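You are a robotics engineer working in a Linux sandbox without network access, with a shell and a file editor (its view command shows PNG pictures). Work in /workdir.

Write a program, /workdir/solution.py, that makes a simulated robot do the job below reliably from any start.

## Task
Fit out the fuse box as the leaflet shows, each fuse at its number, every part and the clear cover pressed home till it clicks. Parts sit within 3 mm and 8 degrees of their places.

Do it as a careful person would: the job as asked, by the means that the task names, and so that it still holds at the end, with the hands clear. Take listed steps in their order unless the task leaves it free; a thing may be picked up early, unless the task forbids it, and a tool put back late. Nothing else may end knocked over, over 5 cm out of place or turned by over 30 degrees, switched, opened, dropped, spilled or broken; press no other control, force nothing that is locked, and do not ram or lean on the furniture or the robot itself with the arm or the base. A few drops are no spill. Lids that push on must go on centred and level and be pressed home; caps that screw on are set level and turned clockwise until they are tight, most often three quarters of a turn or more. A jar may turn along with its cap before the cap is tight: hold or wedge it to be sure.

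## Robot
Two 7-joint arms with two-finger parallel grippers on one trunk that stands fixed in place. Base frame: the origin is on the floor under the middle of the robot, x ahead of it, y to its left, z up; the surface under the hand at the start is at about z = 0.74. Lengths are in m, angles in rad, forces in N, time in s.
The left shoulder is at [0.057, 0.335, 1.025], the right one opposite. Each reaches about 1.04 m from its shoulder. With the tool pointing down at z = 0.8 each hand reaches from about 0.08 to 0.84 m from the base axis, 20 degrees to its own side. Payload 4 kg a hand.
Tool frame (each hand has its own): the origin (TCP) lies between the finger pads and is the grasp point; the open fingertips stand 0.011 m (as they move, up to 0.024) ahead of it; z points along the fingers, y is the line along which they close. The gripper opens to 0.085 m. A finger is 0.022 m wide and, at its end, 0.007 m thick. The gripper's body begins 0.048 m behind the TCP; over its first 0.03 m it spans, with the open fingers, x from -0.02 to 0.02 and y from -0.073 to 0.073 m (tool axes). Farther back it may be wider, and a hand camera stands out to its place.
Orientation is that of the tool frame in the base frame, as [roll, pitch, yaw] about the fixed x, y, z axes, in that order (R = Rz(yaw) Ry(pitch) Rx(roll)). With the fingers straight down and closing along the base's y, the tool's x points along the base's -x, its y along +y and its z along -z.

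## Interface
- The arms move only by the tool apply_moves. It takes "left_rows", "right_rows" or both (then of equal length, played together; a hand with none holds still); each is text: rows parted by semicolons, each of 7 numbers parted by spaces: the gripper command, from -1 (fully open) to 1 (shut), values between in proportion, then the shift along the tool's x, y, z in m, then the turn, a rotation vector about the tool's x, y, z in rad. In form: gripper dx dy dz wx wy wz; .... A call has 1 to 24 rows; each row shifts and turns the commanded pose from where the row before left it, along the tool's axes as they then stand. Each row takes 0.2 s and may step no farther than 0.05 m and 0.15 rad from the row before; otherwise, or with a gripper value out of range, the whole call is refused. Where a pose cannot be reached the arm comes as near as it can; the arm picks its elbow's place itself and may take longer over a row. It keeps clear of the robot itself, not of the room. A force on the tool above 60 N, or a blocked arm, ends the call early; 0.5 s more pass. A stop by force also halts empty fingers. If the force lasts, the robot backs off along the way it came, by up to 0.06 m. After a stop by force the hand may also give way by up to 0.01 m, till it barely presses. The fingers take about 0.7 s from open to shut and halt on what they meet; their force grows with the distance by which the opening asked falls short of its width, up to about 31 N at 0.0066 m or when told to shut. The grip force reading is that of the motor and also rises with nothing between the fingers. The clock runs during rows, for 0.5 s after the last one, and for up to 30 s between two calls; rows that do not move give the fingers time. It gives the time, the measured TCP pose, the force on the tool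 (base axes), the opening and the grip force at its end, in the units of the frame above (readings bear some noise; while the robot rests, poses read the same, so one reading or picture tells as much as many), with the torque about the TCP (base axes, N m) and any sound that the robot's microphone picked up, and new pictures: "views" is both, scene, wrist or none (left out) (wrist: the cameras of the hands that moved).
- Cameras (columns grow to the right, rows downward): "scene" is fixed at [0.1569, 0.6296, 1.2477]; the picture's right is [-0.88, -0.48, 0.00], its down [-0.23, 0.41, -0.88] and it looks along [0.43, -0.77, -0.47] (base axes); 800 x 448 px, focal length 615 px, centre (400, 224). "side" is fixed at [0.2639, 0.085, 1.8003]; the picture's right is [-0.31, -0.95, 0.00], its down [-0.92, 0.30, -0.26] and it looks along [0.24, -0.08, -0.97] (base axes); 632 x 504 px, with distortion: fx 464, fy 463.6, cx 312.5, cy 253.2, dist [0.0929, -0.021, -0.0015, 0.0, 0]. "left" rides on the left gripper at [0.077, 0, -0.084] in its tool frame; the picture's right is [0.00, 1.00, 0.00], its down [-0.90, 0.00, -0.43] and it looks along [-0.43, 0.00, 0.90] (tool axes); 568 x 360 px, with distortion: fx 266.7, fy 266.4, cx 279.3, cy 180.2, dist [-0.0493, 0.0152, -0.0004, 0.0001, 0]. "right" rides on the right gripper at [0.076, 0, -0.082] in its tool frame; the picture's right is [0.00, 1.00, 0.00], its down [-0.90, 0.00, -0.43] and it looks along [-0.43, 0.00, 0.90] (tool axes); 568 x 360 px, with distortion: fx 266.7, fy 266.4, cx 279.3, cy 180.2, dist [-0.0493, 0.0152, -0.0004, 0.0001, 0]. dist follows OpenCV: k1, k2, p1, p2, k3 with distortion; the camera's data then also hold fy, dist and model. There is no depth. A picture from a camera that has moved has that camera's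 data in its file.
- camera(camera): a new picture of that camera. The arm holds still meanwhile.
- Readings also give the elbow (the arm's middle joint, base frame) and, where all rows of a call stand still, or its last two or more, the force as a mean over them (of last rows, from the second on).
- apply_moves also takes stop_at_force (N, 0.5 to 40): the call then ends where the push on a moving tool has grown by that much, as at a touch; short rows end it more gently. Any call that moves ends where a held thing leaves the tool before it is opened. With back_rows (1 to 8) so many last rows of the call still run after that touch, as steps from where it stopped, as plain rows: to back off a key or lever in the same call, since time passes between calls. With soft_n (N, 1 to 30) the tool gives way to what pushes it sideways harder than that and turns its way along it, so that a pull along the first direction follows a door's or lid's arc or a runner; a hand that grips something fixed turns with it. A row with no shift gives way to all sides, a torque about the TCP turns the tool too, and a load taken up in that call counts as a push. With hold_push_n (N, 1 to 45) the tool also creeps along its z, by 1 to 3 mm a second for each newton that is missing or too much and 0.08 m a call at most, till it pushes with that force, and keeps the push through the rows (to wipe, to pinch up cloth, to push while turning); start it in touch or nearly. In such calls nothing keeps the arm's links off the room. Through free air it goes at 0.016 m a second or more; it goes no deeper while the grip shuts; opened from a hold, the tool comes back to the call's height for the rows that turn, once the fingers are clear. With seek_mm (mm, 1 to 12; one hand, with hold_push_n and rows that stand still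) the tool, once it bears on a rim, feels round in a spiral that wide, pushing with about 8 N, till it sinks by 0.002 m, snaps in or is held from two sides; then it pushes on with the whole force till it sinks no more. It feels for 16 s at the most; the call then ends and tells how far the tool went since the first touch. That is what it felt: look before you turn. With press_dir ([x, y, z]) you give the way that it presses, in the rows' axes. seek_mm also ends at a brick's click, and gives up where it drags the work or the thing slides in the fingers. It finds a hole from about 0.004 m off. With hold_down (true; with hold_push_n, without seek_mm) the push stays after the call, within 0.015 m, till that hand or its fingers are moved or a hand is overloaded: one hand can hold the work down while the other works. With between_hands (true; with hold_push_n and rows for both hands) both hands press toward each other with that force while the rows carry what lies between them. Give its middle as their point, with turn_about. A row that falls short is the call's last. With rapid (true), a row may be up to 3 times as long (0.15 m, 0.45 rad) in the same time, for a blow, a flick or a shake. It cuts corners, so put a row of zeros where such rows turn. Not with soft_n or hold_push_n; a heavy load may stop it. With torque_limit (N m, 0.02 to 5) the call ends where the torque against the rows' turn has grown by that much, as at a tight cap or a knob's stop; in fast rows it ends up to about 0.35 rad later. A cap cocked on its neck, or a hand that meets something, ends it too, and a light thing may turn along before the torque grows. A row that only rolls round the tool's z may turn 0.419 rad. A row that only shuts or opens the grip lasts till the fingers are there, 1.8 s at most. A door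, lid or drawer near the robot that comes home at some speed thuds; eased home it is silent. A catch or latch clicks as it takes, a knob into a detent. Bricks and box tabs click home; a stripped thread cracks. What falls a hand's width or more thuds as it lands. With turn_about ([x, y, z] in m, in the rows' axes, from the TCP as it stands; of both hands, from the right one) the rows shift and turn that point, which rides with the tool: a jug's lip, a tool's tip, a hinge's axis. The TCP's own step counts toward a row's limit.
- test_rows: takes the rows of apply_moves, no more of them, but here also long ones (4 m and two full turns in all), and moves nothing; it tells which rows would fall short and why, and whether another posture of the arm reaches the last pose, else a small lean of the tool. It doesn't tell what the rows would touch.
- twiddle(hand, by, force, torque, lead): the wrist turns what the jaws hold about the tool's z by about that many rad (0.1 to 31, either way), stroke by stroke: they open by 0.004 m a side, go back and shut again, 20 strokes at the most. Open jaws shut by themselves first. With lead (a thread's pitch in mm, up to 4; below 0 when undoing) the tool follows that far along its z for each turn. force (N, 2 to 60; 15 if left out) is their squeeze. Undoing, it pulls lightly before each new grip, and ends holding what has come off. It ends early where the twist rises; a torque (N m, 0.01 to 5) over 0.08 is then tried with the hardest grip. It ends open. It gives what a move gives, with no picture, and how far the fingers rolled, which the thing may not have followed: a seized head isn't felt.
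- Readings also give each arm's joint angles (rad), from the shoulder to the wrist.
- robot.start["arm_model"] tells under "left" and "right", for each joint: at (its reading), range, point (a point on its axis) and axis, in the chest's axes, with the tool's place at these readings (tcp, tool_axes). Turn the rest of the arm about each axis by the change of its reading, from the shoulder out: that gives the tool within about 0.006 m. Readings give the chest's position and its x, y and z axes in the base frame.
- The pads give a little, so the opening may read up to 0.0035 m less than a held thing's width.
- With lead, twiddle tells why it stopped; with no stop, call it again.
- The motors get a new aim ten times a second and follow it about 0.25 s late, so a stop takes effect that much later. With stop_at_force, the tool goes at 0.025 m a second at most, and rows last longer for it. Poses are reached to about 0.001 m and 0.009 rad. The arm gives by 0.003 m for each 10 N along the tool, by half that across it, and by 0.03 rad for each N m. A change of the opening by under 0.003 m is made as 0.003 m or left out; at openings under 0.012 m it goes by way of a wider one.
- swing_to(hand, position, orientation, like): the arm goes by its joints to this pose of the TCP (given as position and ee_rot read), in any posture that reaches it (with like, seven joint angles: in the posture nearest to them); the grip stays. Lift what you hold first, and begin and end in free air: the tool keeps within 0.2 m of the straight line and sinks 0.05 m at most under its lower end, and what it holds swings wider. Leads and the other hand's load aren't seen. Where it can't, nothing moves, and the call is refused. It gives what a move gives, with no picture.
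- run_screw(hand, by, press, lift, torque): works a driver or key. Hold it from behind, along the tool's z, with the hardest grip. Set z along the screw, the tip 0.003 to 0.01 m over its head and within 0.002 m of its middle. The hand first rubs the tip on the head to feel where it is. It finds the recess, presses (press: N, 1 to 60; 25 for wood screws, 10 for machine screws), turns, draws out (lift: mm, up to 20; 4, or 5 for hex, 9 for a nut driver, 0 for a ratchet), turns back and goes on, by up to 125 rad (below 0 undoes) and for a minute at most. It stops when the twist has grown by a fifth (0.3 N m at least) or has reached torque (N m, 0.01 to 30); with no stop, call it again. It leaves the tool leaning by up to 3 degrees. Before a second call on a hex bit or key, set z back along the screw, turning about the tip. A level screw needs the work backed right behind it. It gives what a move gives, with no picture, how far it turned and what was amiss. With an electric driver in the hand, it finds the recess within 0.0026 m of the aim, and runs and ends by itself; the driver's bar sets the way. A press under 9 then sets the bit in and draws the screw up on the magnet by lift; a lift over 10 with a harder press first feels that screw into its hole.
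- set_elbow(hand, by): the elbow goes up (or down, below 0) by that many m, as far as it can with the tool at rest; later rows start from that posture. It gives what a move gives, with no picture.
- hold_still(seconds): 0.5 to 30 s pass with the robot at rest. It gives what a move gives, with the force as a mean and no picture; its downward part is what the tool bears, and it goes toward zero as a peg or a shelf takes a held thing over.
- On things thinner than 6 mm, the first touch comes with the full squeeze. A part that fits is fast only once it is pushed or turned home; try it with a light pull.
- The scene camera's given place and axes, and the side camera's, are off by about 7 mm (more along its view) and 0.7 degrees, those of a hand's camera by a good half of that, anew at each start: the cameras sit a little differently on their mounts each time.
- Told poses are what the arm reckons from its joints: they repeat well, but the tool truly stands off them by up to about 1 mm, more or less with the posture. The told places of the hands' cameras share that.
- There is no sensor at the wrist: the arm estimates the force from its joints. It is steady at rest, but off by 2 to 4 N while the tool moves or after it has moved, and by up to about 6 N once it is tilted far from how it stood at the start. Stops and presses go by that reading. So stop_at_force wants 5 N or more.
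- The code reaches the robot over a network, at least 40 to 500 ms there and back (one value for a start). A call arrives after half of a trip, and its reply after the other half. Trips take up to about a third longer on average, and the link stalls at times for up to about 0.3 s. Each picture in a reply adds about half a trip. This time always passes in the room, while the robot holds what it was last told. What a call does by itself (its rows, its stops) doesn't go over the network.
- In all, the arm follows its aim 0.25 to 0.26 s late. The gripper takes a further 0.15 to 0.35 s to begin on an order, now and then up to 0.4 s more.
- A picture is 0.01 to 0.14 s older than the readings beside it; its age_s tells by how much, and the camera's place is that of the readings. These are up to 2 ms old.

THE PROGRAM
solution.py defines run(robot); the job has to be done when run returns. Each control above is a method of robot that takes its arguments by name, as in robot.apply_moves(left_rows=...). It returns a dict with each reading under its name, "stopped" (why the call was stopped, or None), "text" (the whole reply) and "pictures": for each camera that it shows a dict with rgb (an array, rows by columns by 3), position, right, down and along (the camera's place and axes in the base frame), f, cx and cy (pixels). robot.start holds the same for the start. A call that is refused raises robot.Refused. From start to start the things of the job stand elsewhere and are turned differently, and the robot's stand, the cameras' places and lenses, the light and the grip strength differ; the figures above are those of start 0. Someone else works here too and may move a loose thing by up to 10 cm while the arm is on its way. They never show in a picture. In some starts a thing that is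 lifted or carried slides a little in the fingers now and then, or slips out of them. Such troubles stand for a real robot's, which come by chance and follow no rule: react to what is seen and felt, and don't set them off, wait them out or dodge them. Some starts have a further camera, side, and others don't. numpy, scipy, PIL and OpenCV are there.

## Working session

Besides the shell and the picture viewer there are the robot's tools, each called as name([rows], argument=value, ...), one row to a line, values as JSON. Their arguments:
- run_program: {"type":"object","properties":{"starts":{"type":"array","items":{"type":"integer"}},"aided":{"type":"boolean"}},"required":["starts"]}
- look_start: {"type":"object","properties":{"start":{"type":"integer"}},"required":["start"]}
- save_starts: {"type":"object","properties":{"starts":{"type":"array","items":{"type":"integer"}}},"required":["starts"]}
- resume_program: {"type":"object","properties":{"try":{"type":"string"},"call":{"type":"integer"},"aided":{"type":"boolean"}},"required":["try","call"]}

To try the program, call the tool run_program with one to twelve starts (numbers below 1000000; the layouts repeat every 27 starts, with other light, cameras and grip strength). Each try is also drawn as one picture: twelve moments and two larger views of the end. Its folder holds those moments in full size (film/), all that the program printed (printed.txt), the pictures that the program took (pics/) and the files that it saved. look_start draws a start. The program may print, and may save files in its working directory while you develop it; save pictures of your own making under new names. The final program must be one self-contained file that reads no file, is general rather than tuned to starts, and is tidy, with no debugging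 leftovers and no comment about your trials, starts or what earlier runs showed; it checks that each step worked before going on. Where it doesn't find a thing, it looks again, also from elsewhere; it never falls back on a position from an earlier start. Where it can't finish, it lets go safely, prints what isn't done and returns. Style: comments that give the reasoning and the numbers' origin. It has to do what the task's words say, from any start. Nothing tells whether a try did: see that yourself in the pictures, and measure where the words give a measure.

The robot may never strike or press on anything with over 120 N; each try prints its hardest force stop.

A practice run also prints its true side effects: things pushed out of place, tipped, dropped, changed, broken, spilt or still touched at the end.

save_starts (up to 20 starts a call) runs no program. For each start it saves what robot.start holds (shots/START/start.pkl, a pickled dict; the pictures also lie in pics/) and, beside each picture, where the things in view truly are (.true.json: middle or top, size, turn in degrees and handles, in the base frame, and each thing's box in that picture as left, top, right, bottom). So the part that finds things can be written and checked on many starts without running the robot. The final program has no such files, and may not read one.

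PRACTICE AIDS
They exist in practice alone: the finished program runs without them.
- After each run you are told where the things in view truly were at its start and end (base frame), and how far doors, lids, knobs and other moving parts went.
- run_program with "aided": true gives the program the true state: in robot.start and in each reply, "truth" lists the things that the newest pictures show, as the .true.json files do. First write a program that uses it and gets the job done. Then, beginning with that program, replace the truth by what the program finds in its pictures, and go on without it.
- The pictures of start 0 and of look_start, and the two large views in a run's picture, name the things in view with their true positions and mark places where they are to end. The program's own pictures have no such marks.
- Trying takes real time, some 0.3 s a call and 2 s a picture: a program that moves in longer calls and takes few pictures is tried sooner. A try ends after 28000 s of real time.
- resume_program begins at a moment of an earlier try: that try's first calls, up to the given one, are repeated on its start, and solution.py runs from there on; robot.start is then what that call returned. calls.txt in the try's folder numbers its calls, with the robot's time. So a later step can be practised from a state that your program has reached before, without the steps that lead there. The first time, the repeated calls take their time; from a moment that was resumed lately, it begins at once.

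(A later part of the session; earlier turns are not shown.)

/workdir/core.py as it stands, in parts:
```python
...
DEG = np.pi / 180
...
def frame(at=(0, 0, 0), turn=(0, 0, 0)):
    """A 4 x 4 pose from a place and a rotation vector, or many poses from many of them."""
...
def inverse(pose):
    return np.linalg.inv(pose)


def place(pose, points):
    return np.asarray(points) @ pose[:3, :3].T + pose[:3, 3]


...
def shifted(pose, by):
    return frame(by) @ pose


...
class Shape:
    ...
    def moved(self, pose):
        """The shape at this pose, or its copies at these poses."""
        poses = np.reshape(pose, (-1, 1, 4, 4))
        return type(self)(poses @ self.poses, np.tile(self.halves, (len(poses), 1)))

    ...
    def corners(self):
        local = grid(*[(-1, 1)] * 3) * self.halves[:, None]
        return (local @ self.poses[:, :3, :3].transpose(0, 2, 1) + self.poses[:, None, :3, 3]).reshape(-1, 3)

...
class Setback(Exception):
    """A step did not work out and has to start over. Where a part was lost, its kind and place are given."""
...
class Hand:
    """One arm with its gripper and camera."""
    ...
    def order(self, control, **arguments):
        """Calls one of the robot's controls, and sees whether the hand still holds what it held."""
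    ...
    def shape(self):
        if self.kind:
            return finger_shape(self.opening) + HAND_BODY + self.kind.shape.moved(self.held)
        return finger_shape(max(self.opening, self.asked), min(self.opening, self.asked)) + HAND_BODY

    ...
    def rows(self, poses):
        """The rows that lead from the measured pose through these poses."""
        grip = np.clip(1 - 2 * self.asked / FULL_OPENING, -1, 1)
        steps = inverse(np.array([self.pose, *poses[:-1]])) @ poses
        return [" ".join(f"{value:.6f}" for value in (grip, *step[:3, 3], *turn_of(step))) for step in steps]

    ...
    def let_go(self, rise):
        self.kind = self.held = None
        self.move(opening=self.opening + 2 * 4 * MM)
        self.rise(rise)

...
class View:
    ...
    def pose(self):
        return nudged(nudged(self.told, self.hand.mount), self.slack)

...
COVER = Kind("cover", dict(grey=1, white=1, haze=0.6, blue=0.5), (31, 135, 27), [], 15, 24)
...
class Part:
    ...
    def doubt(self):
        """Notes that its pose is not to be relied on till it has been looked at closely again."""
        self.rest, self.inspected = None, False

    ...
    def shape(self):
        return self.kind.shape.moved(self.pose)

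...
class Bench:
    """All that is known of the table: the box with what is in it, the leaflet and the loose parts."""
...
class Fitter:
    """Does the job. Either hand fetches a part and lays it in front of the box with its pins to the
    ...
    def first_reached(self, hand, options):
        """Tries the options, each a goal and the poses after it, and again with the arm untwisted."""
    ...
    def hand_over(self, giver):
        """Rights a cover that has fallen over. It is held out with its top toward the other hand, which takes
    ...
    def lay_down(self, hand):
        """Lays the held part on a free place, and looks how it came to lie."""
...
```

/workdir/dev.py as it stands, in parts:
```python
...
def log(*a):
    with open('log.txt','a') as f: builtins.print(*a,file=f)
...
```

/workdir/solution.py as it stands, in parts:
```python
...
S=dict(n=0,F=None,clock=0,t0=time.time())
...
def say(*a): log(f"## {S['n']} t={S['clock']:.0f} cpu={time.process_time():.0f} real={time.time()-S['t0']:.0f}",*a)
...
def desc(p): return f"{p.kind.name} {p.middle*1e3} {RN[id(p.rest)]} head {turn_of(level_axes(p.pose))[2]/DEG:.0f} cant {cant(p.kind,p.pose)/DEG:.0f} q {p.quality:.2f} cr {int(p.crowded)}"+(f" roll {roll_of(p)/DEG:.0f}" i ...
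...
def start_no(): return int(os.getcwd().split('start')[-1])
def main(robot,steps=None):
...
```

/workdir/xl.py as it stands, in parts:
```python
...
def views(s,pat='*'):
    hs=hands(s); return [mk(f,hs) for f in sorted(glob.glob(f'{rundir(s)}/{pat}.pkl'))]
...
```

```bash
cd /workdir; python - <<'E'
import glob,re,collections
C=collections.Counter(); N=collections.Counter(); st=0
for d in sorted(glob.glob('runs/03[4-9]*')+glob.glob('runs/04*')):
    try: L=[l for l in open(d+'/log.txt') if l.startswith('##')]
    except: continue
    sl=[l for l in L if 'slipped' in l]
    if not sl: continue
    st+=1
    for l in sl: C[re.search(r'real=\d+ (.*?):',l).group(1)]+=1
    for l in L:
        m=re.search(r'real=\d+ (.*?) is home',l)
        if m: N[m.group(1)]+=1
print(st)
for k in N: print(k,C[k],N[k])
E
```

```text
34
black relay 11 65
white relay 16 61
flasher 6 31
igniter 9 32
diode 7 32
green 30 A fuse 7 32
blue 15 A fuse 14 62
red 10 A fuse 44 60
orange 5 A fuse 5 32
purple 3 A fuse 5 30
yellow 20 A fuse 13 31
cover 1 24
```

```bash
cd /workdir; grep -H "cover: it slipped" runs/*/log.txt; d=$(grep -l "cover: it slipped" runs/*/log.txt | head -1); n=$(grep -n "cover: it slipped" $d | head -1 | cut -d: -f1); sed -n "$((n-12)),$((n+30))p" $d | cut -c1-200
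```

```text
runs/035_start96/log.txt:## 1616 t=2253 cpu=151 real=4045 cover: it slipped out of the fingers
1606 2240s persist/fetch/approach/first_reached/follow l 11 [739.8 169.8 826.6] w42.8 F [ 1. -0. -0.]   [ 0.3  1.2  0.1  0.6 -0.1  1.4 -1.3] el 1.19
1607 2241s persist/fetch/approach l 1 [740.4 169.2 825.4] w42.8 F [ 1. -0.  0.]   
1608 persist/fetch/approach look 
   track True cover [738.3 161.2 753.3] up head 154 cant 0 q 0.91 cr 0 moved [ 1.  -0.9  0. ] 0.4
   chosen axis 0 off 0 lean 0 tilt 0 open 43 tiplow 746.4 aside -8 at [741.1 168.  771. ]
1609 2242s persist/fetch l 1 [741.  167.3 798.7] w42.8 F [2. 1. 0.]   
1610 2246s persist/fetch/touch_down l 17 6 [741.4 168.3 764.8] w42.8 F [ 1. -0.  0.]   
1611 2248s persist/fetch/take l 1 [741.3 168.3 764.7] w30.8 F [1. 0. 0.]   
1612 2249s persist/fetch/take/draw_up l 1 14 [740.8 168.3 777.4] w30.8 F [ 1.  2. -2.]   
1613 2250s persist/fetch/take/draw_up/rise l 2 [740.9 168.2 808.3] w30.8 F [ 2.  0. -0.]   
1615 2252s persist/fetch/lay_down/first_reached/follow l 6 [653.1 132.2 832.6] w30.8 F [ 1.  1. -1.]   [ 0.3  0.9 -0.   1.1  0.   1.1 -0.7] el 1.27
1616 2253s persist/fetch/lay_down/first_reached/follow l 8 [573.3 100.4 832.8] w0.0 F [ 2.  0. -2.]  in row 5 (left hand): the held thing left the tool; the commanded pose is now the  [ 0.3  0.8 -0.2 
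## 1616 t=2253 cpu=151 real=4045 cover: it slipped out of the fingers
1618 2255s persist/locate/survey_view/follow l 4 [551.6 100.2 935.9] w85.1 F [ 0.  2. -1.]   [ 0.5  0.5 -0.   1.7  0.3  0.7 -0.8] el 1.40
1619 persist/locate/survey_view look 
   new cover [598.9 113.2 753.3] up head 89 cant 0 q 0.94 cr 1
1621 2257s persist/locate/inspect/follow l 4 [613.3 113.  833.8] w85.1 F [ 2.  0. -1.]   [ 0.3  1.  -0.1  0.9  0.1  1.4 -0.4] el 1.25
1622 persist/locate/inspect look 
1624 2259s persist/locate/inspect/follow l 8 [602.9 112.  834.4] w85.1 F [ 1. -1.  1.]   [ 0.2  0.9 -0.4  1.2  0.3  1.1  0.6] el 1.28
1625 2261s persist/locate/inspect/follow l 8 [591.3 113.8 833.6] w85.1 F [ 1.  1. -1.]   [ 0.1  0.9 -0.6  1.4  0.6  1.   1.4] el 1.30
1626 2263s persist/locate/inspect/follow l 6 [583.9 113.4 833.6] w85.1 F [ 3.  1. -0.]   [-0.   0.9 -0.8  1.5  0.9  0.9  2.1] el 1.30
1627 persist/locate/inspect look 
1628 persist/locate/inspect/can_follow no: left hand would fall short: row 9, 10, 11 (row 9: joint 7 at its end (1 is at the shoulder); short by 0.002 m 
1630 2266s persist/locate/inspect/follow l 9 [587.4 116.3 833.4] w85.1 F [ 1.  1. -2.]   [ 0.1  0.8 -0.6  1.5  0.6  0.8  1.1] el 1.32
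1631 2268s persist/locate/inspect/follow l 9 [592.3 120.9 834.1] w85.1 F [ 1. -0.  0.]   [ 0.2  0.8 -0.3  1.5  0.2  0.8  0.1] el 1.33
1632 2271s persist/locate/inspect/follow l 9 [595.2 124.8 832.5] w85.1 F [ 1.  2. -2.]   [ 0.3  0.8  0.   1.4 -0.2  0.9 -0.9] el 1.32
1633 2272s persist/locate/inspect/follow l 6 [598.7 127.5 835.2] w85.1 F [ 3.  1. -1.]   [ 0.4  0.8  0.2  1.4 -0.4  1.  -1.6] el 1.32
1634 persist/locate/inspect look 
   inspected cover -> cover [598.7 113.8 753.3] up head 89 cant 0 q 0.78 cr 1
   grips left 16 3.2 axis 0 off 0 lean 0 tilt -0 open 43 tiplow 754.2 aside 0 0.2s
   grips right 16 3.2 axis 0 off 0 lean 0 tilt -0 open 43 tiplow 754.2 aside 0 0.2s
1636 2276s persist/fetch/approach/first_reached/follow l 9 [597.1 116.9 833.1] w43.1 F [ 1. -1.  0.]   [ 0.3  0.8 -0.   1.3 -0.   1.  -0.6] el 1.31
1637 2277s persist/fetch/approach/first_reached/follow l 2 [598.2 113.2 833.8] w43.1 F [ 1. -0. -2.]   [ 0.3  0.8 -0.1  1.3  0.1  1.  -0.4] el 1.31
1638 2278s persist/fetch/approach l 1 [598.1 113.1 833.8] w43.1 F [ 2. -1.  0.]   
1639 persist/fetch/approach look 
   track True cover [599.  112.9 753.3] up head 89 cant 0 q 0.78 cr 1 moved [ 0.4 -1.  -0. ] 0.1
   chosen axis 0 off 0 lean 0 tilt -0 open 43 tiplow 754.2 aside 0 at [598.3 112.4 778.7]
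1640 2279s persist/fetch l 1 [598.5 112.7 805.8] w43.1 F [ 2.  1. -0.]   
1641 2283s persist/fetch/touch_down l 15 6 [598.3 112.2 777.9] w43.1 F [2. 1. 0.]   
1642 2284s persist/fetch/take l 1 [598.3 112.1 778. ] w30.8 F [2. 1. 0.]   
1643 2286s persist/fetch/take/draw_up l 1 14 [598.1 112.4 790.2] w30.8 F [ 2. -1. -2.]   
1644 2286s persist/fetch/take/draw_up/rise l 2 [598.3 111.9 822.6] w30.8 F [ 2. -0. -0.]   
1646 2289s persist/fetch/lay_down/first_reached/follow l 9 [488.4  68.5 872.1] w30.8 F [ 2. -0. -0.]   [ 0.3  0.7 -0.3  1.6  0.3  1.   0.3] el 1.36
```

```bash
cd /workdir; cat > tmp/exp_cover.py <<'E'
import sys; sys.path.insert(0,'/workdir'); import dev; from dev import *
def run(robot):
    s=start_no(); rng=np.random.default_rng(s)
    todo=[['side','drop','box'],['down','box','drop'],['box','side','drop'],['drop','drop','down']][s%4]
    S['cap']=900
    def names(): return [f.name for f in traceback.extract_stack()]
    def truth(h):
        T=h.robot.camera(camera=h.name).get('truth') or []; T=T['things'] if isinstance(T,dict) else T
        say('TRUTH',[(np.array(t['centre'])*1e3,t.get('yaw'),t.get('tilt')) for t in T if 'cover' in t['name']])
    _move=Hand.move
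    def move(self,*goals,**k):
        n=names()
        if self.kind is COVER and todo and 'reach' in n and 'hand_over' not in n and not S.get('busy'):
            B=S['F'].bench; x=np.array([place(inverse(B.box),g[:3,3]) for g in goals])
            over=np.flatnonzero((x[:,0]>-.075)&(x[:,0]<.1)&(x[:,1]<.08)&(x[:,1]>-.17))
            if todo[0]=='drop' and len(goals)>3 and rng.random()<.6 or todo[0]=='box' and len(over):
                j=int(rng.integers(0,len(goals)-1)) if todo[0]=='drop' else max(0,int(rng.choice(over))-int(rng.integers(0,2)))
                a=self.rows(list(goals[:j+3])); self.asked=.06; b=self.rows(list(goals[:j+3])); held=self.held; self.kind=self.held=None
                self.order('apply_moves',**{self.name+'_rows':'; '.join(a[:j]+b[j:])})
                say('DROP',todo.pop(0),self.pose[:3,3]*1e3); _move(self,self.pose); truth(self)
                raise Setback('dropped on purpose',(COVER,(self.pose@held)[:3,3]))
        return _move(self,*goals,**k)
    Hand.move=move
    _insert=Fitter.insert
    def insert(self,step,tool):
        h=self.right
        if todo and todo[0] in('side','down'):
            what=todo.pop(0); S['busy']=1
            try:
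                if what=='side':
                    sg=rng.choice((-1,1)); base=h.taken_at
                    T=base@frame(turn=X*sg*62*DEG); T=shifted(T,Z*(self.bench.table+.012-h.shape().moved(T).corners()[:,2].min()))
                    self.first_reached(h,[(shifted(T,Z*.03),T)]); h.move(T); at=(h.pose@h.held)[:3,3]; h.let_go(.06)
                else:
                    h.held=h.held@frame(turn=Y*np.pi); h=self.hand_over(h); self.lay_down(h); at=self.last_seen[COVER]
                    for p in self.bench.loose:
                        if p.kind is COVER: p.doubt()
            finally: S['busy']=0
            say('DROP',what); truth(h); raise Setback('dropped on purpose',(COVER,at))
        _insert(self,step,tool)
    Fitter.insert=insert
    _settle=Bench.settle
    def settle(self,part,views):
        r=_settle(self,part,views)
        if part.kind is COVER: say('saw',r and desc(r)); truth(views[-1].hand) if views else 0
        return r
    Bench.settle=settle
    dev.main(robot,[15])
E
cp tmp/exp_cover.py solution.py
```

```text
(no output)
```

run_program(starts=[1601,1602,1603,1604,1605,1606,1607,1608], aided=true)

```text
start 1601: the program ran to its end; ended at 700 s after 439 calls; force stops 0; side effects: none; picture: runs/047_start1601/film.png
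truly, at the start (base frame, m): green thirty amp fuse middle [0.658, 0.173, 0.743], turned 0.0 degrees; blue fifteen amp fuse middle [0.66, 0.046, 0.743], turned 75.0 degrees; red ten amp fuse middle [0.726, -0.048, 0.743], turned -48.0 degrees; orange five amp fuse middle [0.588, 0.257, 0.743], turned 86.0 degrees; yellow twenty amp fuse middle [0.483, 0.062, 0.743], turned 57.0 degrees; red ten amp fuse middle [0.356, 0.054, 0.743], turned 47.0 degrees; purple three amp fuse middle [0.696, -0.004, 0.743], turned -141.0 degrees; blue fifteen amp fuse middle [0.655, 0.258, 0.743], turned 35.0 degrees; black relay middle [0.694, -0.407, 0.747], turned -60.0 degrees; white relay middle [0.721, -0.238, 0.747], turned 169.0 degrees; white relay middle [0.587, -0.613, 0.747], turned -99.0 degrees; black relay middle [0.563, -0.47, 0.747], turned 118.0 degrees; round flasher middle [0.396, -0.237, 0.754], turned 166.0 degrees; brown diode middle [0.735, -0.314, 0.745], turned -116.0 degrees; blue igniter middle [0.53, -0.342, 0.752], turned 46.0 degrees; clear fuse cover middle [0.74, 0.13, 0.753], turned -72.0 degrees
truly, at the end (base frame, m): green thirty amp fuse middle [0.658, 0.173, 0.743], turned 0.0 degrees; blue fifteen amp fuse middle [0.66, 0.046, 0.743], turned 75.0 degrees; red ten amp fuse middle [0.726, -0.048, 0.743], turned -48.0 degrees; orange five amp fuse middle [0.588, 0.257, 0.743], turned 86.0 degrees; yellow twenty amp fuse middle [0.483, 0.062, 0.743], turned 57.0 degrees; red ten amp fuse middle [0.356, 0.054, 0.743], turned 47.0 degrees; purple three amp fuse middle [0.696, -0.004, 0.743], turned -141.0 degrees; blue fifteen amp fuse middle [0.655, 0.258, 0.743], turned 35.0 degrees; black relay middle [0.694, -0.407, 0.747], turned -60.0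 degrees; white relay middle [0.721, -0.238, 0.747], turned 169.0 degrees; white relay middle [0.587, -0.613, 0.747], turned -99.0 degrees; black relay middle [0.563, -0.47, 0.747], turned 118.0 degrees; round flasher middle [0.396, -0.237, 0.754], turned 166.0 degrees; brown diode middle [0.735, -0.314, 0.745], turned -116.0 degrees; blue igniter middle [0.53, -0.342, 0.752], turned 46.0 degrees; clear fuse cover middle [0.547, -0.118, 0.778], turned 90.0 degrees

start 1602: the program ran to its end; ended at 472 s after 316 calls; force stops 0; side effects: none; picture: runs/047_start1602/film.png
truly, at the start (base frame, m): green thirty amp fuse middle [0.628, 0.3, 0.757], turned -90.0 degrees; blue fifteen amp fuse middle [0.415, 0.158, 0.743], turned -143.0 degrees; red ten amp fuse middle [0.7, 0.095, 0.743], turned -154.0 degrees; orange five amp fuse middle [0.381, 0.346, 0.743], turned 87.0 degrees; yellow twenty amp fuse middle [0.406, 0.221, 0.743], turned 6.0 degrees; red ten amp fuse middle [0.386, 0.284, 0.743], turned 87.0 degrees; purple three amp fuse middle [0.706, 0.198, 0.743], turned -179.0 degrees; blue fifteen amp fuse middle [0.589, 0.297, 0.743], turned -118.0 degrees; black relay middle [0.67, -0.156, 0.752], turned -5.0 degrees; white relay middle [0.444, -0.173, 0.747], turned 179.0 degrees; white relay middle [0.725, -0.287, 0.747], turned 38.0 degrees; black relay middle [0.423, 0.027, 0.747], turned -41.0 degrees; round flasher middle [0.755, -0.416, 0.754], turned 48.0 degrees; brown diode middle [0.421, -0.126, 0.745], turned 24.0 degrees; blue igniter middle [0.338, -0.28, 0.752], turned 46.0 degrees; clear fuse cover middle [0.757, 0.268, 0.753], turned 166.0 degrees
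truly, at the end (base frame, m): green thirty amp fuse middle [0.628, 0.3, 0.757], turned -90.0 degrees; blue fifteen amp fuse middle [0.415, 0.158, 0.743], turned -143.0 degrees; red ten amp fuse middle [0.7, 0.095, 0.743], turned -154.0 degrees; orange five amp fuse middle [0.381, 0.346, 0.743], turned 87.0 degrees; yellow twenty amp fuse middle [0.406, 0.221, 0.743], turned 6.0 degrees; red ten amp fuse middle [0.386, 0.284, 0.743], turned 87.0 degrees; purple three amp fuse middle [0.706, 0.198, 0.743], turned -179.0 degrees; blue fifteen amp fuse middle [0.589, 0.297, 0.743], turned -118.0 degrees; black relay middle [0.67, -0.156, 0.752], turned -5.0 degrees; white relay middle [0.444, -0.173, 0.747], turned 179.0 degrees; white relay middle [0.725, -0.287, 0.747], turned 38.0 degrees; black relay middle [0.422, 0.029, 0.747], turned -48.0 degrees; round flasher middle [0.755, -0.416, 0.754], turned 48.0 degrees; brown diode middle [0.421, -0.126, 0.745], turned 24.0 degrees; blue igniter middle [0.338, -0.28, 0.752], turned 46.0 degrees; clear fuse cover middle [0.547, 0.032, 0.778], turned 90.0 degrees

start 1603: the program ran to its end; ended at 429 s after 237 calls; force stops 0; side effects: none; picture: runs/047_start1603/film.png
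truly, at the start (base frame, m): green thirty amp fuse middle [0.678, 0.2, 0.757], turned -90.0 degrees; blue fifteen amp fuse middle [0.51, 0.137, 0.743], turned 152.0 degrees; red ten amp fuse middle [0.674, 0.08, 0.747], turned -120.0 degrees; orange five amp fuse middle [0.437, 0.185, 0.743], turned 63.0 degrees; yellow twenty amp fuse middle [0.636, 0.07, 0.743], turned 107.0 degrees; red ten amp fuse middle [0.578, 0.2, 0.757], turned -90.0 degrees; purple three amp fuse middle [0.678, 0.16, 0.757], turned -90.0 degrees; blue fifteen amp fuse middle [0.736, 0.252, 0.743], turned -47.0 degrees; black relay middle [0.51, -0.506, 0.747], turned -24.0 degrees; white relay middle [0.565, -0.561, 0.747], turned 126.0 degrees; white relay middle [0.756, -0.161, 0.747], turned 20.0 degrees; black relay middle [0.78, -0.25, 0.747], turned -37.0 degrees; round flasher middle [0.722, -0.408, 0.754], turned 110.0 degrees; brown diode middle [0.691, -0.306, 0.745], turned 78.0 degrees; blue igniter middle [0.509, -0.162, 0.752], turned 21.0 degrees; clear fuse cover middle [0.836, 0.162, 0.753], turned -17.0 degrees
truly, at the end (base frame, m): green thirty amp fuse middle [0.678, 0.2, 0.757], turned -90.0 degrees; blue fifteen amp fuse middle [0.511, 0.136, 0.743], turned 152.0 degrees; red ten amp fuse middle [0.674, 0.08, 0.747], turned -120.0 degrees; orange five amp fuse middle [0.437, 0.185, 0.743], turned 63.0 degrees; yellow twenty amp fuse middle [0.636, 0.07, 0.743], turned 107.0 degrees; red ten amp fuse middle [0.578, 0.2, 0.757], turned -90.0 degrees; purple three amp fuse middle [0.678, 0.16, 0.757], turned -90.0 degrees; blue fifteen amp fuse middle [0.736, 0.252, 0.743], turned -47.0 degrees; black relay middle [0.51, -0.506, 0.747], turned -24.0 degrees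; white relay middle [0.565, -0.561, 0.747], turned 126.0 degrees; white relay middle [0.756, -0.161, 0.747], turned 20.0 degrees; black relay middle [0.78, -0.25, 0.747], turned -37.0 degrees; round flasher middle [0.722, -0.408, 0.754], turned 110.0 degrees; brown diode middle [0.691, -0.306, 0.745], turned 78.0 degrees; blue igniter middle [0.509, -0.162, 0.752], turned 21.0 degrees; clear fuse cover middle [0.597, -0.068, 0.778], turned 90.0 degrees

start 1604: the program ran to its end; ended at 340 s after 187 calls; force stops 0; side effects: none; picture: runs/047_start1604/film.png
truly, at the start (base frame, m): green thirty amp fuse middle [0.452, 0.23, 0.743], turned 134.0 degrees; blue fifteen amp fuse middle [0.528, 0.31, 0.757], turned -90.0 degrees; red ten amp fuse middle [0.719, 0.164, 0.743], turned -32.0 degrees; orange five amp fuse middle [0.493, 0.396, 0.743], turned -177.0 degrees; yellow twenty amp fuse middle [0.538, 0.226, 0.746], turned -90.0 degrees; red ten amp fuse middle [0.485, 0.334, 0.743], turned 92.0 degrees; purple three amp fuse middle [0.628, 0.31, 0.757], turned -90.0 degrees; blue fifteen amp fuse middle [0.657, 0.396, 0.743], turned -112.0 degrees; black relay middle [0.71, -0.457, 0.747], turned 119.0 degrees; white relay middle [0.427, -0.123, 0.747], turned 68.0 degrees; white relay middle [0.691, -0.07, 0.747], turned -66.0 degrees; black relay middle [0.731, -0.132, 0.747], turned -133.0 degrees; round flasher middle [0.612, -0.164, 0.757], turned 93.0 degrees; brown diode middle [0.482, -0.058, 0.745], turned 152.0 degrees; blue igniter middle [0.725, -0.229, 0.752], turned -72.0 degrees; clear fuse cover middle [0.723, 0.343, 0.753], turned -106.0 degrees
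truly, at the end (base frame, m): green thirty amp fuse middle [0.452, 0.23, 0.743], turned 134.0 degrees; blue fifteen amp fuse middle [0.528, 0.31, 0.757], turned -90.0 degrees; red ten amp fuse middle [0.719, 0.164, 0.743], turned -32.0 degrees; orange five amp fuse middle [0.493, 0.396, 0.743], turned -177.0 degrees; yellow twenty amp fuse middle [0.538, 0.226, 0.746], turned -90.0 degrees; red ten amp fuse middle [0.485, 0.334, 0.743], turned 92.0 degrees; purple three amp fuse middle [0.628, 0.31, 0.757], turned -90.0 degrees; blue fifteen amp fuse middle [0.657, 0.396, 0.743], turned -112.0 degrees; black relay middle [0.71, -0.457, 0.747], turned 119.0 degrees; white relay middle [0.427, -0.123, 0.747], turned 68.0 degrees; white relay middle [0.691, -0.07, 0.747], turned -66.0 degrees; black relay middle [0.731, -0.132, 0.747], turned -133.0 degrees; round flasher middle [0.612, -0.164, 0.757], turned 93.0 degrees; brown diode middle [0.482, -0.058, 0.745], turned 152.0 degrees; blue igniter middle [0.725, -0.229, 0.752], turned -72.0 degrees; clear fuse cover middle [0.547, 0.082, 0.778], turned 90.0 degrees

start 1605: the program ran to its end; ended at 570 s after 355 calls; force stops 0; side effects: none; picture: runs/047_start1605/film.png
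truly, at the start (base frame, m): green thirty amp fuse middle [0.716, 0.214, 0.743], turned -25.0 degrees; blue fifteen amp fuse middle [0.422, 0.118, 0.743], turned -127.0 degrees; red ten amp fuse middle [0.672, 0.121, 0.743], turned 125.0 degrees; orange five amp fuse middle [0.442, 0.297, 0.743], turned -70.0 degrees; yellow twenty amp fuse middle [0.461, 0.072, 0.743], turned 105.0 degrees; red ten amp fuse middle [0.591, 0.098, 0.743], turned -14.0 degrees; purple three amp fuse middle [0.628, 0.16, 0.757], turned -90.0 degrees; blue fifteen amp fuse middle [0.64, 0.281, 0.746], turned 90.0 degrees; black relay middle [0.407, -0.251, 0.747], turned 170.0 degrees; white relay middle [0.46, -0.048, 0.747], turned 159.0 degrees; white relay middle [0.396, -0.325, 0.747], turned 51.0 degrees; black relay middle [0.701, -0.425, 0.747], turned -21.0 degrees; round flasher middle [0.711, -0.329, 0.754], turned -115.0 degrees; brown diode middle [0.468, -0.317, 0.745], turned -54.0 degrees; blue igniter middle [0.824, -0.437, 0.752], turned -18.0 degrees; clear fuse cover middle [0.726, 0.089, 0.753], turned -92.0 degrees
truly, at the end (base frame, m): green thirty amp fuse middle [0.716, 0.214, 0.743], turned -25.0 degrees; blue fifteen amp fuse middle [0.422, 0.118, 0.743], turned -127.0 degrees; red ten amp fuse middle [0.672, 0.121, 0.743], turned 125.0 degrees; orange five amp fuse middle [0.442, 0.297, 0.743], turned -70.0 degrees; yellow twenty amp fuse middle [0.461, 0.072, 0.743], turned 105.0 degrees; red ten amp fuse middle [0.591, 0.098, 0.743], turned -14.0 degrees; purple three amp fuse middle [0.628, 0.16, 0.757], turned -90.0 degrees; blue fifteen amp fuse middle [0.64, 0.281, 0.746], turned 90.0 degrees; black relay middle [0.407, -0.251, 0.747], turned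 170.0 degrees; white relay middle [0.447, -0.049, 0.747], turned 96.0 degrees; white relay middle [0.396, -0.325, 0.747], turned 51.0 degrees; black relay middle [0.701, -0.425, 0.747], turned -21.0 degrees; round flasher middle [0.711, -0.329, 0.754], turned -115.0 degrees; brown diode middle [0.468, -0.317, 0.745], turned -54.0 degrees; blue igniter middle [0.824, -0.437, 0.752], turned -18.0 degrees; clear fuse cover middle [0.547, -0.068, 0.778], turned -90.0 degrees

start 1606: the program ran to its end; ended at 330 s after 228 calls; force stops 0; side effects: none; picture: runs/047_start1606/film.png
truly, at the start (base frame, m): green thirty amp fuse middle [0.491, 0.216, 0.743], turned 173.0 degrees; blue fifteen amp fuse middle [0.361, 0.15, 0.743], turned -86.0 degrees; red ten amp fuse middle [0.628, 0.22, 0.757], turned -90.0 degrees; orange five amp fuse middle [0.527, 0.434, 0.743], turned -60.0 degrees; yellow twenty amp fuse middle [0.677, 0.212, 0.743], turned -159.0 degrees; red ten amp fuse middle [0.414, 0.332, 0.743], turned -148.0 degrees; purple three amp fuse middle [0.662, 0.294, 0.743], turned 8.0 degrees; blue fifteen amp fuse middle [0.66, 0.451, 0.743], turned 109.0 degrees; black relay middle [0.514, -0.511, 0.747], turned -47.0 degrees; white relay middle [0.677, 0.022, 0.747], turned 58.0 degrees; white relay middle [0.34, -0.311, 0.747], turned 90.0 degrees; black relay middle [0.644, -0.521, 0.747], turned -4.0 degrees; round flasher middle [0.709, -0.073, 0.754], turned -90.0 degrees; brown diode middle [0.574, -0.175, 0.745], turned -150.0 degrees; blue igniter middle [0.443, -0.141, 0.752], turned -27.0 degrees; clear fuse cover middle [0.816, 0.28, 0.753], turned 177.0 degrees
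truly, at the end (base frame, m): green thirty amp fuse middle [0.491, 0.216, 0.743], turned 173.0 degrees; blue fifteen amp fuse middle [0.361, 0.15, 0.743], turned -86.0 degrees; red ten amp fuse middle [0.628, 0.22, 0.757], turned -90.0 degrees; orange five amp fuse middle [0.527, 0.434, 0.743], turned -60.0 degrees; yellow twenty amp fuse middle [0.677, 0.212, 0.743], turned -159.0 degrees; red ten amp fuse middle [0.414, 0.332, 0.743], turned -148.0 degrees; purple three amp fuse middle [0.662, 0.294, 0.743], turned 8.0 degrees; blue fifteen amp fuse middle [0.66, 0.451, 0.743], turned 109.0 degrees; black relay middle [0.514, -0.511, 0.747], turned -47.0 degrees; white relay middle [0.677, 0.022, 0.747], turned 58.0 degrees; white relay middle [0.34, -0.311, 0.747], turned 90.0 degrees; black relay middle [0.644, -0.521, 0.747], turned -4.0 degrees; round flasher middle [0.709, -0.073, 0.754], turned -90.0 degrees; brown diode middle [0.574, -0.175, 0.745], turned -150.0 degrees; blue igniter middle [0.443, -0.141, 0.752], turned -27.0 degrees; clear fuse cover middle [0.547, 0.032, 0.778], turned 90.0 degrees

start 1607: the program ran to its end; ended at 620 s after 381 calls; force stops 0; side effects: none; picture: runs/047_start1607/film.png
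truly, at the start (base frame, m): green thirty amp fuse middle [0.678, 0.3, 0.757], turned -90.0 degrees; blue fifteen amp fuse middle [0.423, 0.127, 0.743], turned 33.0 degrees; red ten amp fuse middle [0.667, 0.181, 0.747], turned -95.0 degrees; orange five amp fuse middle [0.72, 0.33, 0.743], turned -20.0 degrees; yellow twenty amp fuse middle [0.474, 0.14, 0.743], turned -172.0 degrees; red ten amp fuse middle [0.578, 0.3, 0.757], turned -90.0 degrees; purple three amp fuse middle [0.528, 0.257, 0.743], turned 34.0 degrees; blue fifteen amp fuse middle [0.63, 0.301, 0.743], turned -136.0 degrees; black relay middle [0.428, -0.029, 0.747], turned -161.0 degrees; white relay middle [0.744, -0.229, 0.747], turned 130.0 degrees; white relay middle [0.509, -0.514, 0.747], turned -157.0 degrees; black relay middle [0.581, -0.218, 0.752], turned 87.0 degrees; round flasher middle [0.519, 0.018, 0.754], turned -124.0 degrees; brown diode middle [0.757, -0.009, 0.745], turned -86.0 degrees; blue igniter middle [0.496, -0.364, 0.752], turned 176.0 degrees; clear fuse cover middle [0.778, 0.233, 0.753], turned -60.0 degrees
truly, at the end (base frame, m): green thirty amp fuse middle [0.678, 0.3, 0.757], turned -90.0 degrees; blue fifteen amp fuse middle [0.423, 0.127, 0.743], turned 33.0 degrees; red ten amp fuse middle [0.667, 0.177, 0.744], turned -82.0 degrees; orange five amp fuse middle [0.72, 0.33, 0.743], turned -20.0 degrees; yellow twenty amp fuse middle [0.474, 0.14, 0.743], turned -172.0 degrees; red ten amp fuse middle [0.578, 0.3, 0.757], turned -90.0 degrees; purple three amp fuse middle [0.528, 0.257, 0.743], turned 34.0 degrees; blue fifteen amp fuse middle [0.629, 0.304, 0.743], turned -96.0 degrees; black relay middle [0.428, -0.029, 0.747], turned -161.0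 degrees; white relay middle [0.744, -0.229, 0.747], turned 130.0 degrees; white relay middle [0.509, -0.514, 0.747], turned -157.0 degrees; black relay middle [0.581, -0.218, 0.752], turned 87.0 degrees; round flasher middle [0.519, 0.018, 0.754], turned -124.0 degrees; brown diode middle [0.757, -0.009, 0.745], turned -86.0 degrees; blue igniter middle [0.496, -0.364, 0.752], turned 176.0 degrees; clear fuse cover middle [0.597, 0.032, 0.778], turned 90.0 degrees

start 1608: the program ran to its end; ended at 452 s after 288 calls; force stops 0; side effects: none; picture: runs/047_start1608/film.png
truly, at the start (base frame, m): green thirty amp fuse middle [0.667, 0.322, 0.749], turned -176.0 degrees; blue fifteen amp fuse middle [0.487, 0.183, 0.743], turned 143.0 degrees; red ten amp fuse middle [0.628, 0.119, 0.743], turned -47.0 degrees; orange five amp fuse middle [0.64, 0.376, 0.743], turned -108.0 degrees; yellow twenty amp fuse middle [0.546, 0.14, 0.743], turned -153.0 degrees; red ten amp fuse middle [0.36, 0.195, 0.743], turned 147.0 degrees; purple three amp fuse middle [0.639, 0.211, 0.743], turned 58.0 degrees; blue fifteen amp fuse middle [0.754, 0.293, 0.743], turned -30.0 degrees; black relay middle [0.45, -0.217, 0.747], turned -44.0 degrees; white relay middle [0.746, -0.182, 0.747], turned -97.0 degrees; white relay middle [0.4, -0.359, 0.747], turned 121.0 degrees; black relay middle [0.492, -0.062, 0.747], turned 5.0 degrees; round flasher middle [0.506, 0.041, 0.754], turned -127.0 degrees; brown diode middle [0.594, -0.257, 0.749], turned 70.0 degrees; blue igniter middle [0.477, -0.391, 0.752], turned -84.0 degrees; clear fuse cover middle [0.737, 0.162, 0.753], turned 64.0 degrees
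truly, at the end (base frame, m): green thirty amp fuse middle [0.667, 0.322, 0.749], turned -176.0 degrees; blue fifteen amp fuse middle [0.487, 0.183, 0.743], turned 143.0 degrees; red ten amp fuse middle [0.628, 0.119, 0.743], turned -47.0 degrees; orange five amp fuse middle [0.64, 0.376, 0.743], turned -108.0 degrees; yellow twenty amp fuse middle [0.546, 0.14, 0.743], turned -153.0 degrees; red ten amp fuse middle [0.36, 0.195, 0.743], turned 147.0 degrees; purple three amp fuse middle [0.639, 0.211, 0.743], turned 58.0 degrees; blue fifteen amp fuse middle [0.754, 0.293, 0.743], turned -30.0 degrees; black relay middle [0.45, -0.217, 0.747], turned -44.0 degrees; white relay middle [0.746, -0.182, 0.747], turned -97.0 degrees; white relay middle [0.4, -0.359, 0.747], turned 121.0 degrees; black relay middle [0.492, -0.062, 0.747], turned 5.0 degrees; round flasher middle [0.394, 0.109, 0.754], turned 150.0 degrees; brown diode middle [0.594, -0.257, 0.749], turned 70.0 degrees; blue igniter middle [0.477, -0.391, 0.752], turned -84.0 degrees; clear fuse cover middle [0.597, -0.018, 0.778], turned -90.0 degrees
```

```bash
cd /workdir; for s in 1601 1602 1603 1604 1605 1606 1607 1608; do echo == $s; grep '^##' runs/047_start$s/log.txt | sed -E 's/cpu=[0-9]+ real=[0-9]+ //; s/array//g' | cut -c4-130; done
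```

```text
== 1601
102 t=158 cover: the fingers did not close on it as planned
114 t=175 saw None
115 t=175 TRUTH [(([828., 158., 753.]), -78.0, 0)]
124 t=190 saw cover [828.8 157.9 753.2] up head 12 cant 0 q 0.94 cr 0
125 t=190 TRUTH [(([828., 158., 753.]), -78.0, 0)]
158 t=246 saw cover [418.2 161.  753.2] up head 165 cant 0 q 0.93 cr 0
159 t=246 TRUTH [(([418., 162., 753.]), -105.0, 0)]
190 t=298 DROP down
191 t=298 TRUTH [(([419., 182., 753.]), 74.0, 180)]
191 t=298 cover: dropped on purpose
205 t=320 saw cover [419.8 182.3 753.2] free head 164 cant 180 q 0.79 cr 0
206 t=320 TRUTH [(([419., 182., 753.]), 74.0, 180)]
236 t=381 cover: it slipped out of the fingers
254 t=413 saw cover [391.2 183.9 755.2] free head -100 cant 90 q 0.90 cr 0
255 t=413 TRUTH [(([391., 184., 755.]), -100.0, 90)]
294 t=476 saw cover [419.7 182.1 753.2] up head 165 cant 0 q 0.91 cr 0
295 t=476 TRUTH [(([420., 183., 753.]), 75.0, 0)]
310 t=501 DROP box [ 548.2 -118.5  839.5]
312 t=502 TRUTH [(([ 428., -118.,  753.]), 90.0, 180)]
312 t=502 cover: dropped on purpose
319 t=511 cover: it did not click home
335 t=534 saw cover [ 428.  -118.6  753.2] free head -0 cant 180 q 0.83 cr 0
336 t=534 TRUTH [(([ 428., -118.,  753.]), 90.0, 180)]
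384 t=625 saw cover [420.2 164.8 753.2] up head 164 cant 0 q 0.92 cr 0
385 t=625 TRUTH [(([420., 165., 753.]), 75.0, 0)]
396 t=640 cover: it slipped out of the fingers
412 t=662 saw cover [423.7  85.6 753.2] up head -5 cant 0 q 0.93 cr 0
413 t=662 TRUTH [(([423.,  86., 753.]), 85.0, 0)]
437 t=697 cover is home
437 t=697 Not fitted: black relay, white relay, white relay, black relay, flasher, igniter, diode, green 30 A fuse, blue 15 A f
439 t=700 end
== 1602
144 t=212 DROP box [546.7  31.3 839.9]
146 t=213 TRUTH [(([473.,  32., 753.]), 91.0, 0)]
146 t=213 cover: dropped on purpose
151 t=219 cover: it did not click home
167 t=240 saw cover [472.2  31.  753. ] up head 1 cant 0 q 0.90 cr 0
168 t=240 TRUTH [(([473.,  32., 753.]), 91.0, 0)]
188 t=272 DROP side
189 t=272 TRUTH [(([457.,  32., 753.]), 93.0, 180)]
189 t=272 cover: dropped on purpose
206 t=299 saw cover [456.2  31.8 753. ] free head 3 cant 180 q 0.84 cr 0
207 t=299 TRUTH [(([457.,  32., 753.]), 93.0, 180)]
254 t=383 saw cover [317.6 133.7 753. ] up head 165 cant 0 q 0.93 cr 0
255 t=383 TRUTH [(([318., 134., 753.]), 75.0, 0)]
267 t=402 DROP drop [332.2 121.1 825.1]
269 t=402 TRUTH [(([327., 126., 753.]), 50.0, 0)]
269 t=402 cover: dropped on purpose
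287 t=430 saw cover [326.5 126.4 753. ] up head 140 cant 0 q 0.93 cr 0
288 t=430 TRUTH [(([327., 126., 753.]), 50.0, 0)]
314 t=469 cover is home
314 t=469 Not fitted: black relay, white relay, white relay, black relay, flasher, igniter, diode, green 30 A fuse, blue 15 A f
316 t=472 end
== 1603
110 t=195 DROP drop [407.3  52.1 795. ]
112 t=196 TRUTH [(([543.,  56., 755.]), -90.0, 90)]
112 t=196 cover: dropped on purpose
132 t=233 saw cover [542.9  58.4 754.2] free head -0 cant 0 q 0.83 cr 1
133 t=233 TRUTH [(([543.,  56., 755.]), -90.0, 90)]
164 t=296 saw cover [387.1  80.5 754.9] free head -103 cant 90 q 0.70 cr 0
165 t=296 TRUTH [(([392., 104., 755.]), -105.0, 90)]
210 t=386 saw cover [401.3  29.2 752.9] up head 165 cant 0 q 0.92 cr 0
211 t=386 TRUTH [(([402.,  29., 753.]), 75.0, 0)]
235 t=424 cover is home
235 t=424 Not fitted: black relay, white relay, white relay, black relay, flasher, igniter, diode, green 30 A fuse, blue 15 A f
237 t=428 end
== 1604
143 t=262 DROP side
144 t=262 TRUTH [(([455.,  93., 753.]), 75.0, 0)]
144 t=262 cover: dropped on purpose
160 t=293 saw cover [455.1  92.8 753.5] up head 165 cant 0 q 0.91 cr 0
161 t=293 TRUTH [(([455.,  93., 753.]), 75.0, 0)]
185 t=335 cover is home
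185 t=335 Not fitted: black relay, white relay, white relay, black relay, flasher, igniter, diode, green 30 A fuse, blue 15 A f
187 t=340 end
== 1605
152 t=239 DROP down
153 t=239 TRUTH [(([336.,  91., 753.]), 75.0, 180)]
153 t=239 cover: dropped on purpose
166 t=260 saw cover [336.1  91.2 752.8] free head 165 cant 180 q 0.76 cr 0
167 t=260 TRUTH [(([336.,  91., 753.]), 75.0, 180)]
211 t=336 saw cover [339.1 113.5 752.9] up head 164 cant 0 q 0.89 cr 0
212 t=336 TRUTH [(([339., 114., 753.]), -106.0, 0)]
228 t=366 DROP box [547.4 -67.9 841.1]
230 t=367 TRUTH [(([488., -57., 759.]), -92.0, 156)]
230 t=367 cover: dropped on purpose
237 t=378 cover: it did not click home
253 t=400 saw cover [484.9 -58.2 754.8] free head 90 cant 90 q 0.60 cr 0
254 t=400 TRUTH [(([488., -57., 759.]), -92.0, 156)]
263 t=422 cover: the fingers did not close on it as planned
278 t=444 saw cover [482.8 -57.5 752.8] free head -0 cant 180 q 0.67 cr 0
279 t=444 TRUTH [(([483., -57., 753.]), -90.0, 180)]
308 t=504 DROP drop [346.6 103.1 809.9]
310 t=505 TRUTH [(([365., 154., 753.]), -113.0, 0)]
310 t=505 cover: dropped on purpose
328 t=533 saw cover [364.9 154.1 752.8] up head 157 cant 0 q 0.87 cr 0
329 t=533 TRUTH [(([365., 154., 753.]), -113.0, 0)]
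353 t=566 cover is home
353 t=566 Not fitted: black relay, white relay, white relay, black relay, flasher, igniter, diode, green 30 A fuse, blue 15 A f
355 t=570 end
== 1606
139 t=198 DROP box [547.1  33.3 841.5]
141 t=198 TRUTH [(([399.,  31., 753.]), 102.0, 0)]
141 t=198 cover: dropped on purpose
146 t=204 cover: it did not click home
162 t=227 saw cover [398.7  31.4 753.2] up head 12 cant 0 q 0.92 cr 0
163 t=227 TRUTH [(([399.,  31., 753.]), 102.0, 0)]
180 t=260 DROP side
181 t=260 TRUTH [(([435.,  39., 753.]), 103.0, 0)]
181 t=260 cover: dropped on purpose
200 t=293 saw cover [434.4  39.6 753.2] up head 13 cant 0 q 0.91 cr 0
201 t=293 TRUTH [(([435.,  39., 753.]), 103.0, 0)]
226 t=327 cover is home
226 t=327 Not fitted: black relay, white relay, white relay, black relay, flasher, igniter, diode, green 30 A fuse, blue 15 A f
228 t=330 end
== 1607
118 t=181 DROP drop [687.6 225.9 840.3]
120 t=182 TRUTH [(([779., 234., 753.]), -59.0, 0)]
120 t=182 cover: dropped on purpose
136 t=205 saw cover [779.  234.6 753.2] up head 31 cant 0 q 0.94 cr 0
137 t=205 TRUTH [(([779., 234., 753.]), -59.0, 0)]
148 t=227 DROP drop [551.2 220.8 839.5]
150 t=228 TRUTH [(([614., 227., 755.]), -94.0, 90)]
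150 t=228 cover: dropped on purpose
168 t=255 saw cover [614.4 229.  753.2] up head -3 cant 0 q 0.83 cr 1
169 t=255 TRUTH [(([614., 227., 755.]), -94.0, 90)]
197 t=303 saw cover [369.7 213.2 755.2] free head -106 cant 90 q 0.85 cr 0
198 t=303 TRUTH [(([369., 212., 755.]), -105.0, 90)]
224 t=352 cover: it slipped out of the fingers
243 t=383 saw cover [370.6 234.3 753.2] up head 165 cant 0 q 0.87 cr 0
244 t=383 TRUTH [(([370., 234., 753.]), 75.0, 0)]
276 t=441 DROP down
277 t=441 TRUTH []
277 t=441 cover: dropped on purpose
290 t=459 saw cover [368.9 234.  753.2] free head 165 cant 180 q 0.74 cr 0
291 t=459 TRUTH []
339 t=552 saw None
340 t=552 TRUTH [(([302., 177., 753.]), 73.0, 0)]
354 t=584 saw cover [301.7 177.9 753.2] up head 163 cant 0 q 0.92 cr 0
355 t=584 TRUTH [(([302., 177., 753.]), 73.0, 0)]
379 t=616 cover is home
379 t=616 Not fitted: black relay, white relay, white relay, black relay, flasher, igniter, diode, green 30 A fuse, blue 15 A f
381 t=620 end
== 1608
133 t=203 DROP side
134 t=203 TRUTH [(([353.,  73., 753.]), -105.0, 0)]
134 t=203 cover: dropped on purpose
148 t=224 saw cover [353.1  72.4 753.3] up head 165 cant 0 q 0.94 cr 0
149 t=224 TRUTH [(([353.,  73., 753.]), -105.0, 0)]
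161 t=247 DROP drop [486.9 -18.2 837.6]
163 t=248 TRUTH [(([439.,  10., 753.]), -94.0, 0)]
163 t=248 cover: dropped on purpose
178 t=268 saw cover [438.5   9.7 753.3] up head -4 cant 0 q 0.93 cr 0
179 t=268 TRUTH [(([439.,  10., 753.]), -94.0, 0)]
192 t=287 DROP box [596.1 -16.8 841.6]
194 t=288 TRUTH [(([530.,   6., 755.]), -83.0, 90)]
194 t=288 cover: dropped on purpose
201 t=300 cover: it did not click home
217 t=326 saw cover [529.8   5.6 755.3] free head 97 cant 90 q 0.83 cr 0
218 t=326 TRUTH [(([530.,   6., 755.]), -83.0, 90)]
260 t=405 saw cover [448.2  61.4 753.3] up head 165 cant 0 q 0.93 cr 0
261 t=405 TRUTH [(([448.,  62., 753.]), -105.0, 0)]
286 t=448 cover is home
286 t=448 Not fitted: black relay, white relay, white relay, black relay, flasher, igniter, diode, green 30 A fuse, blue 15 A f
288 t=452 end
```

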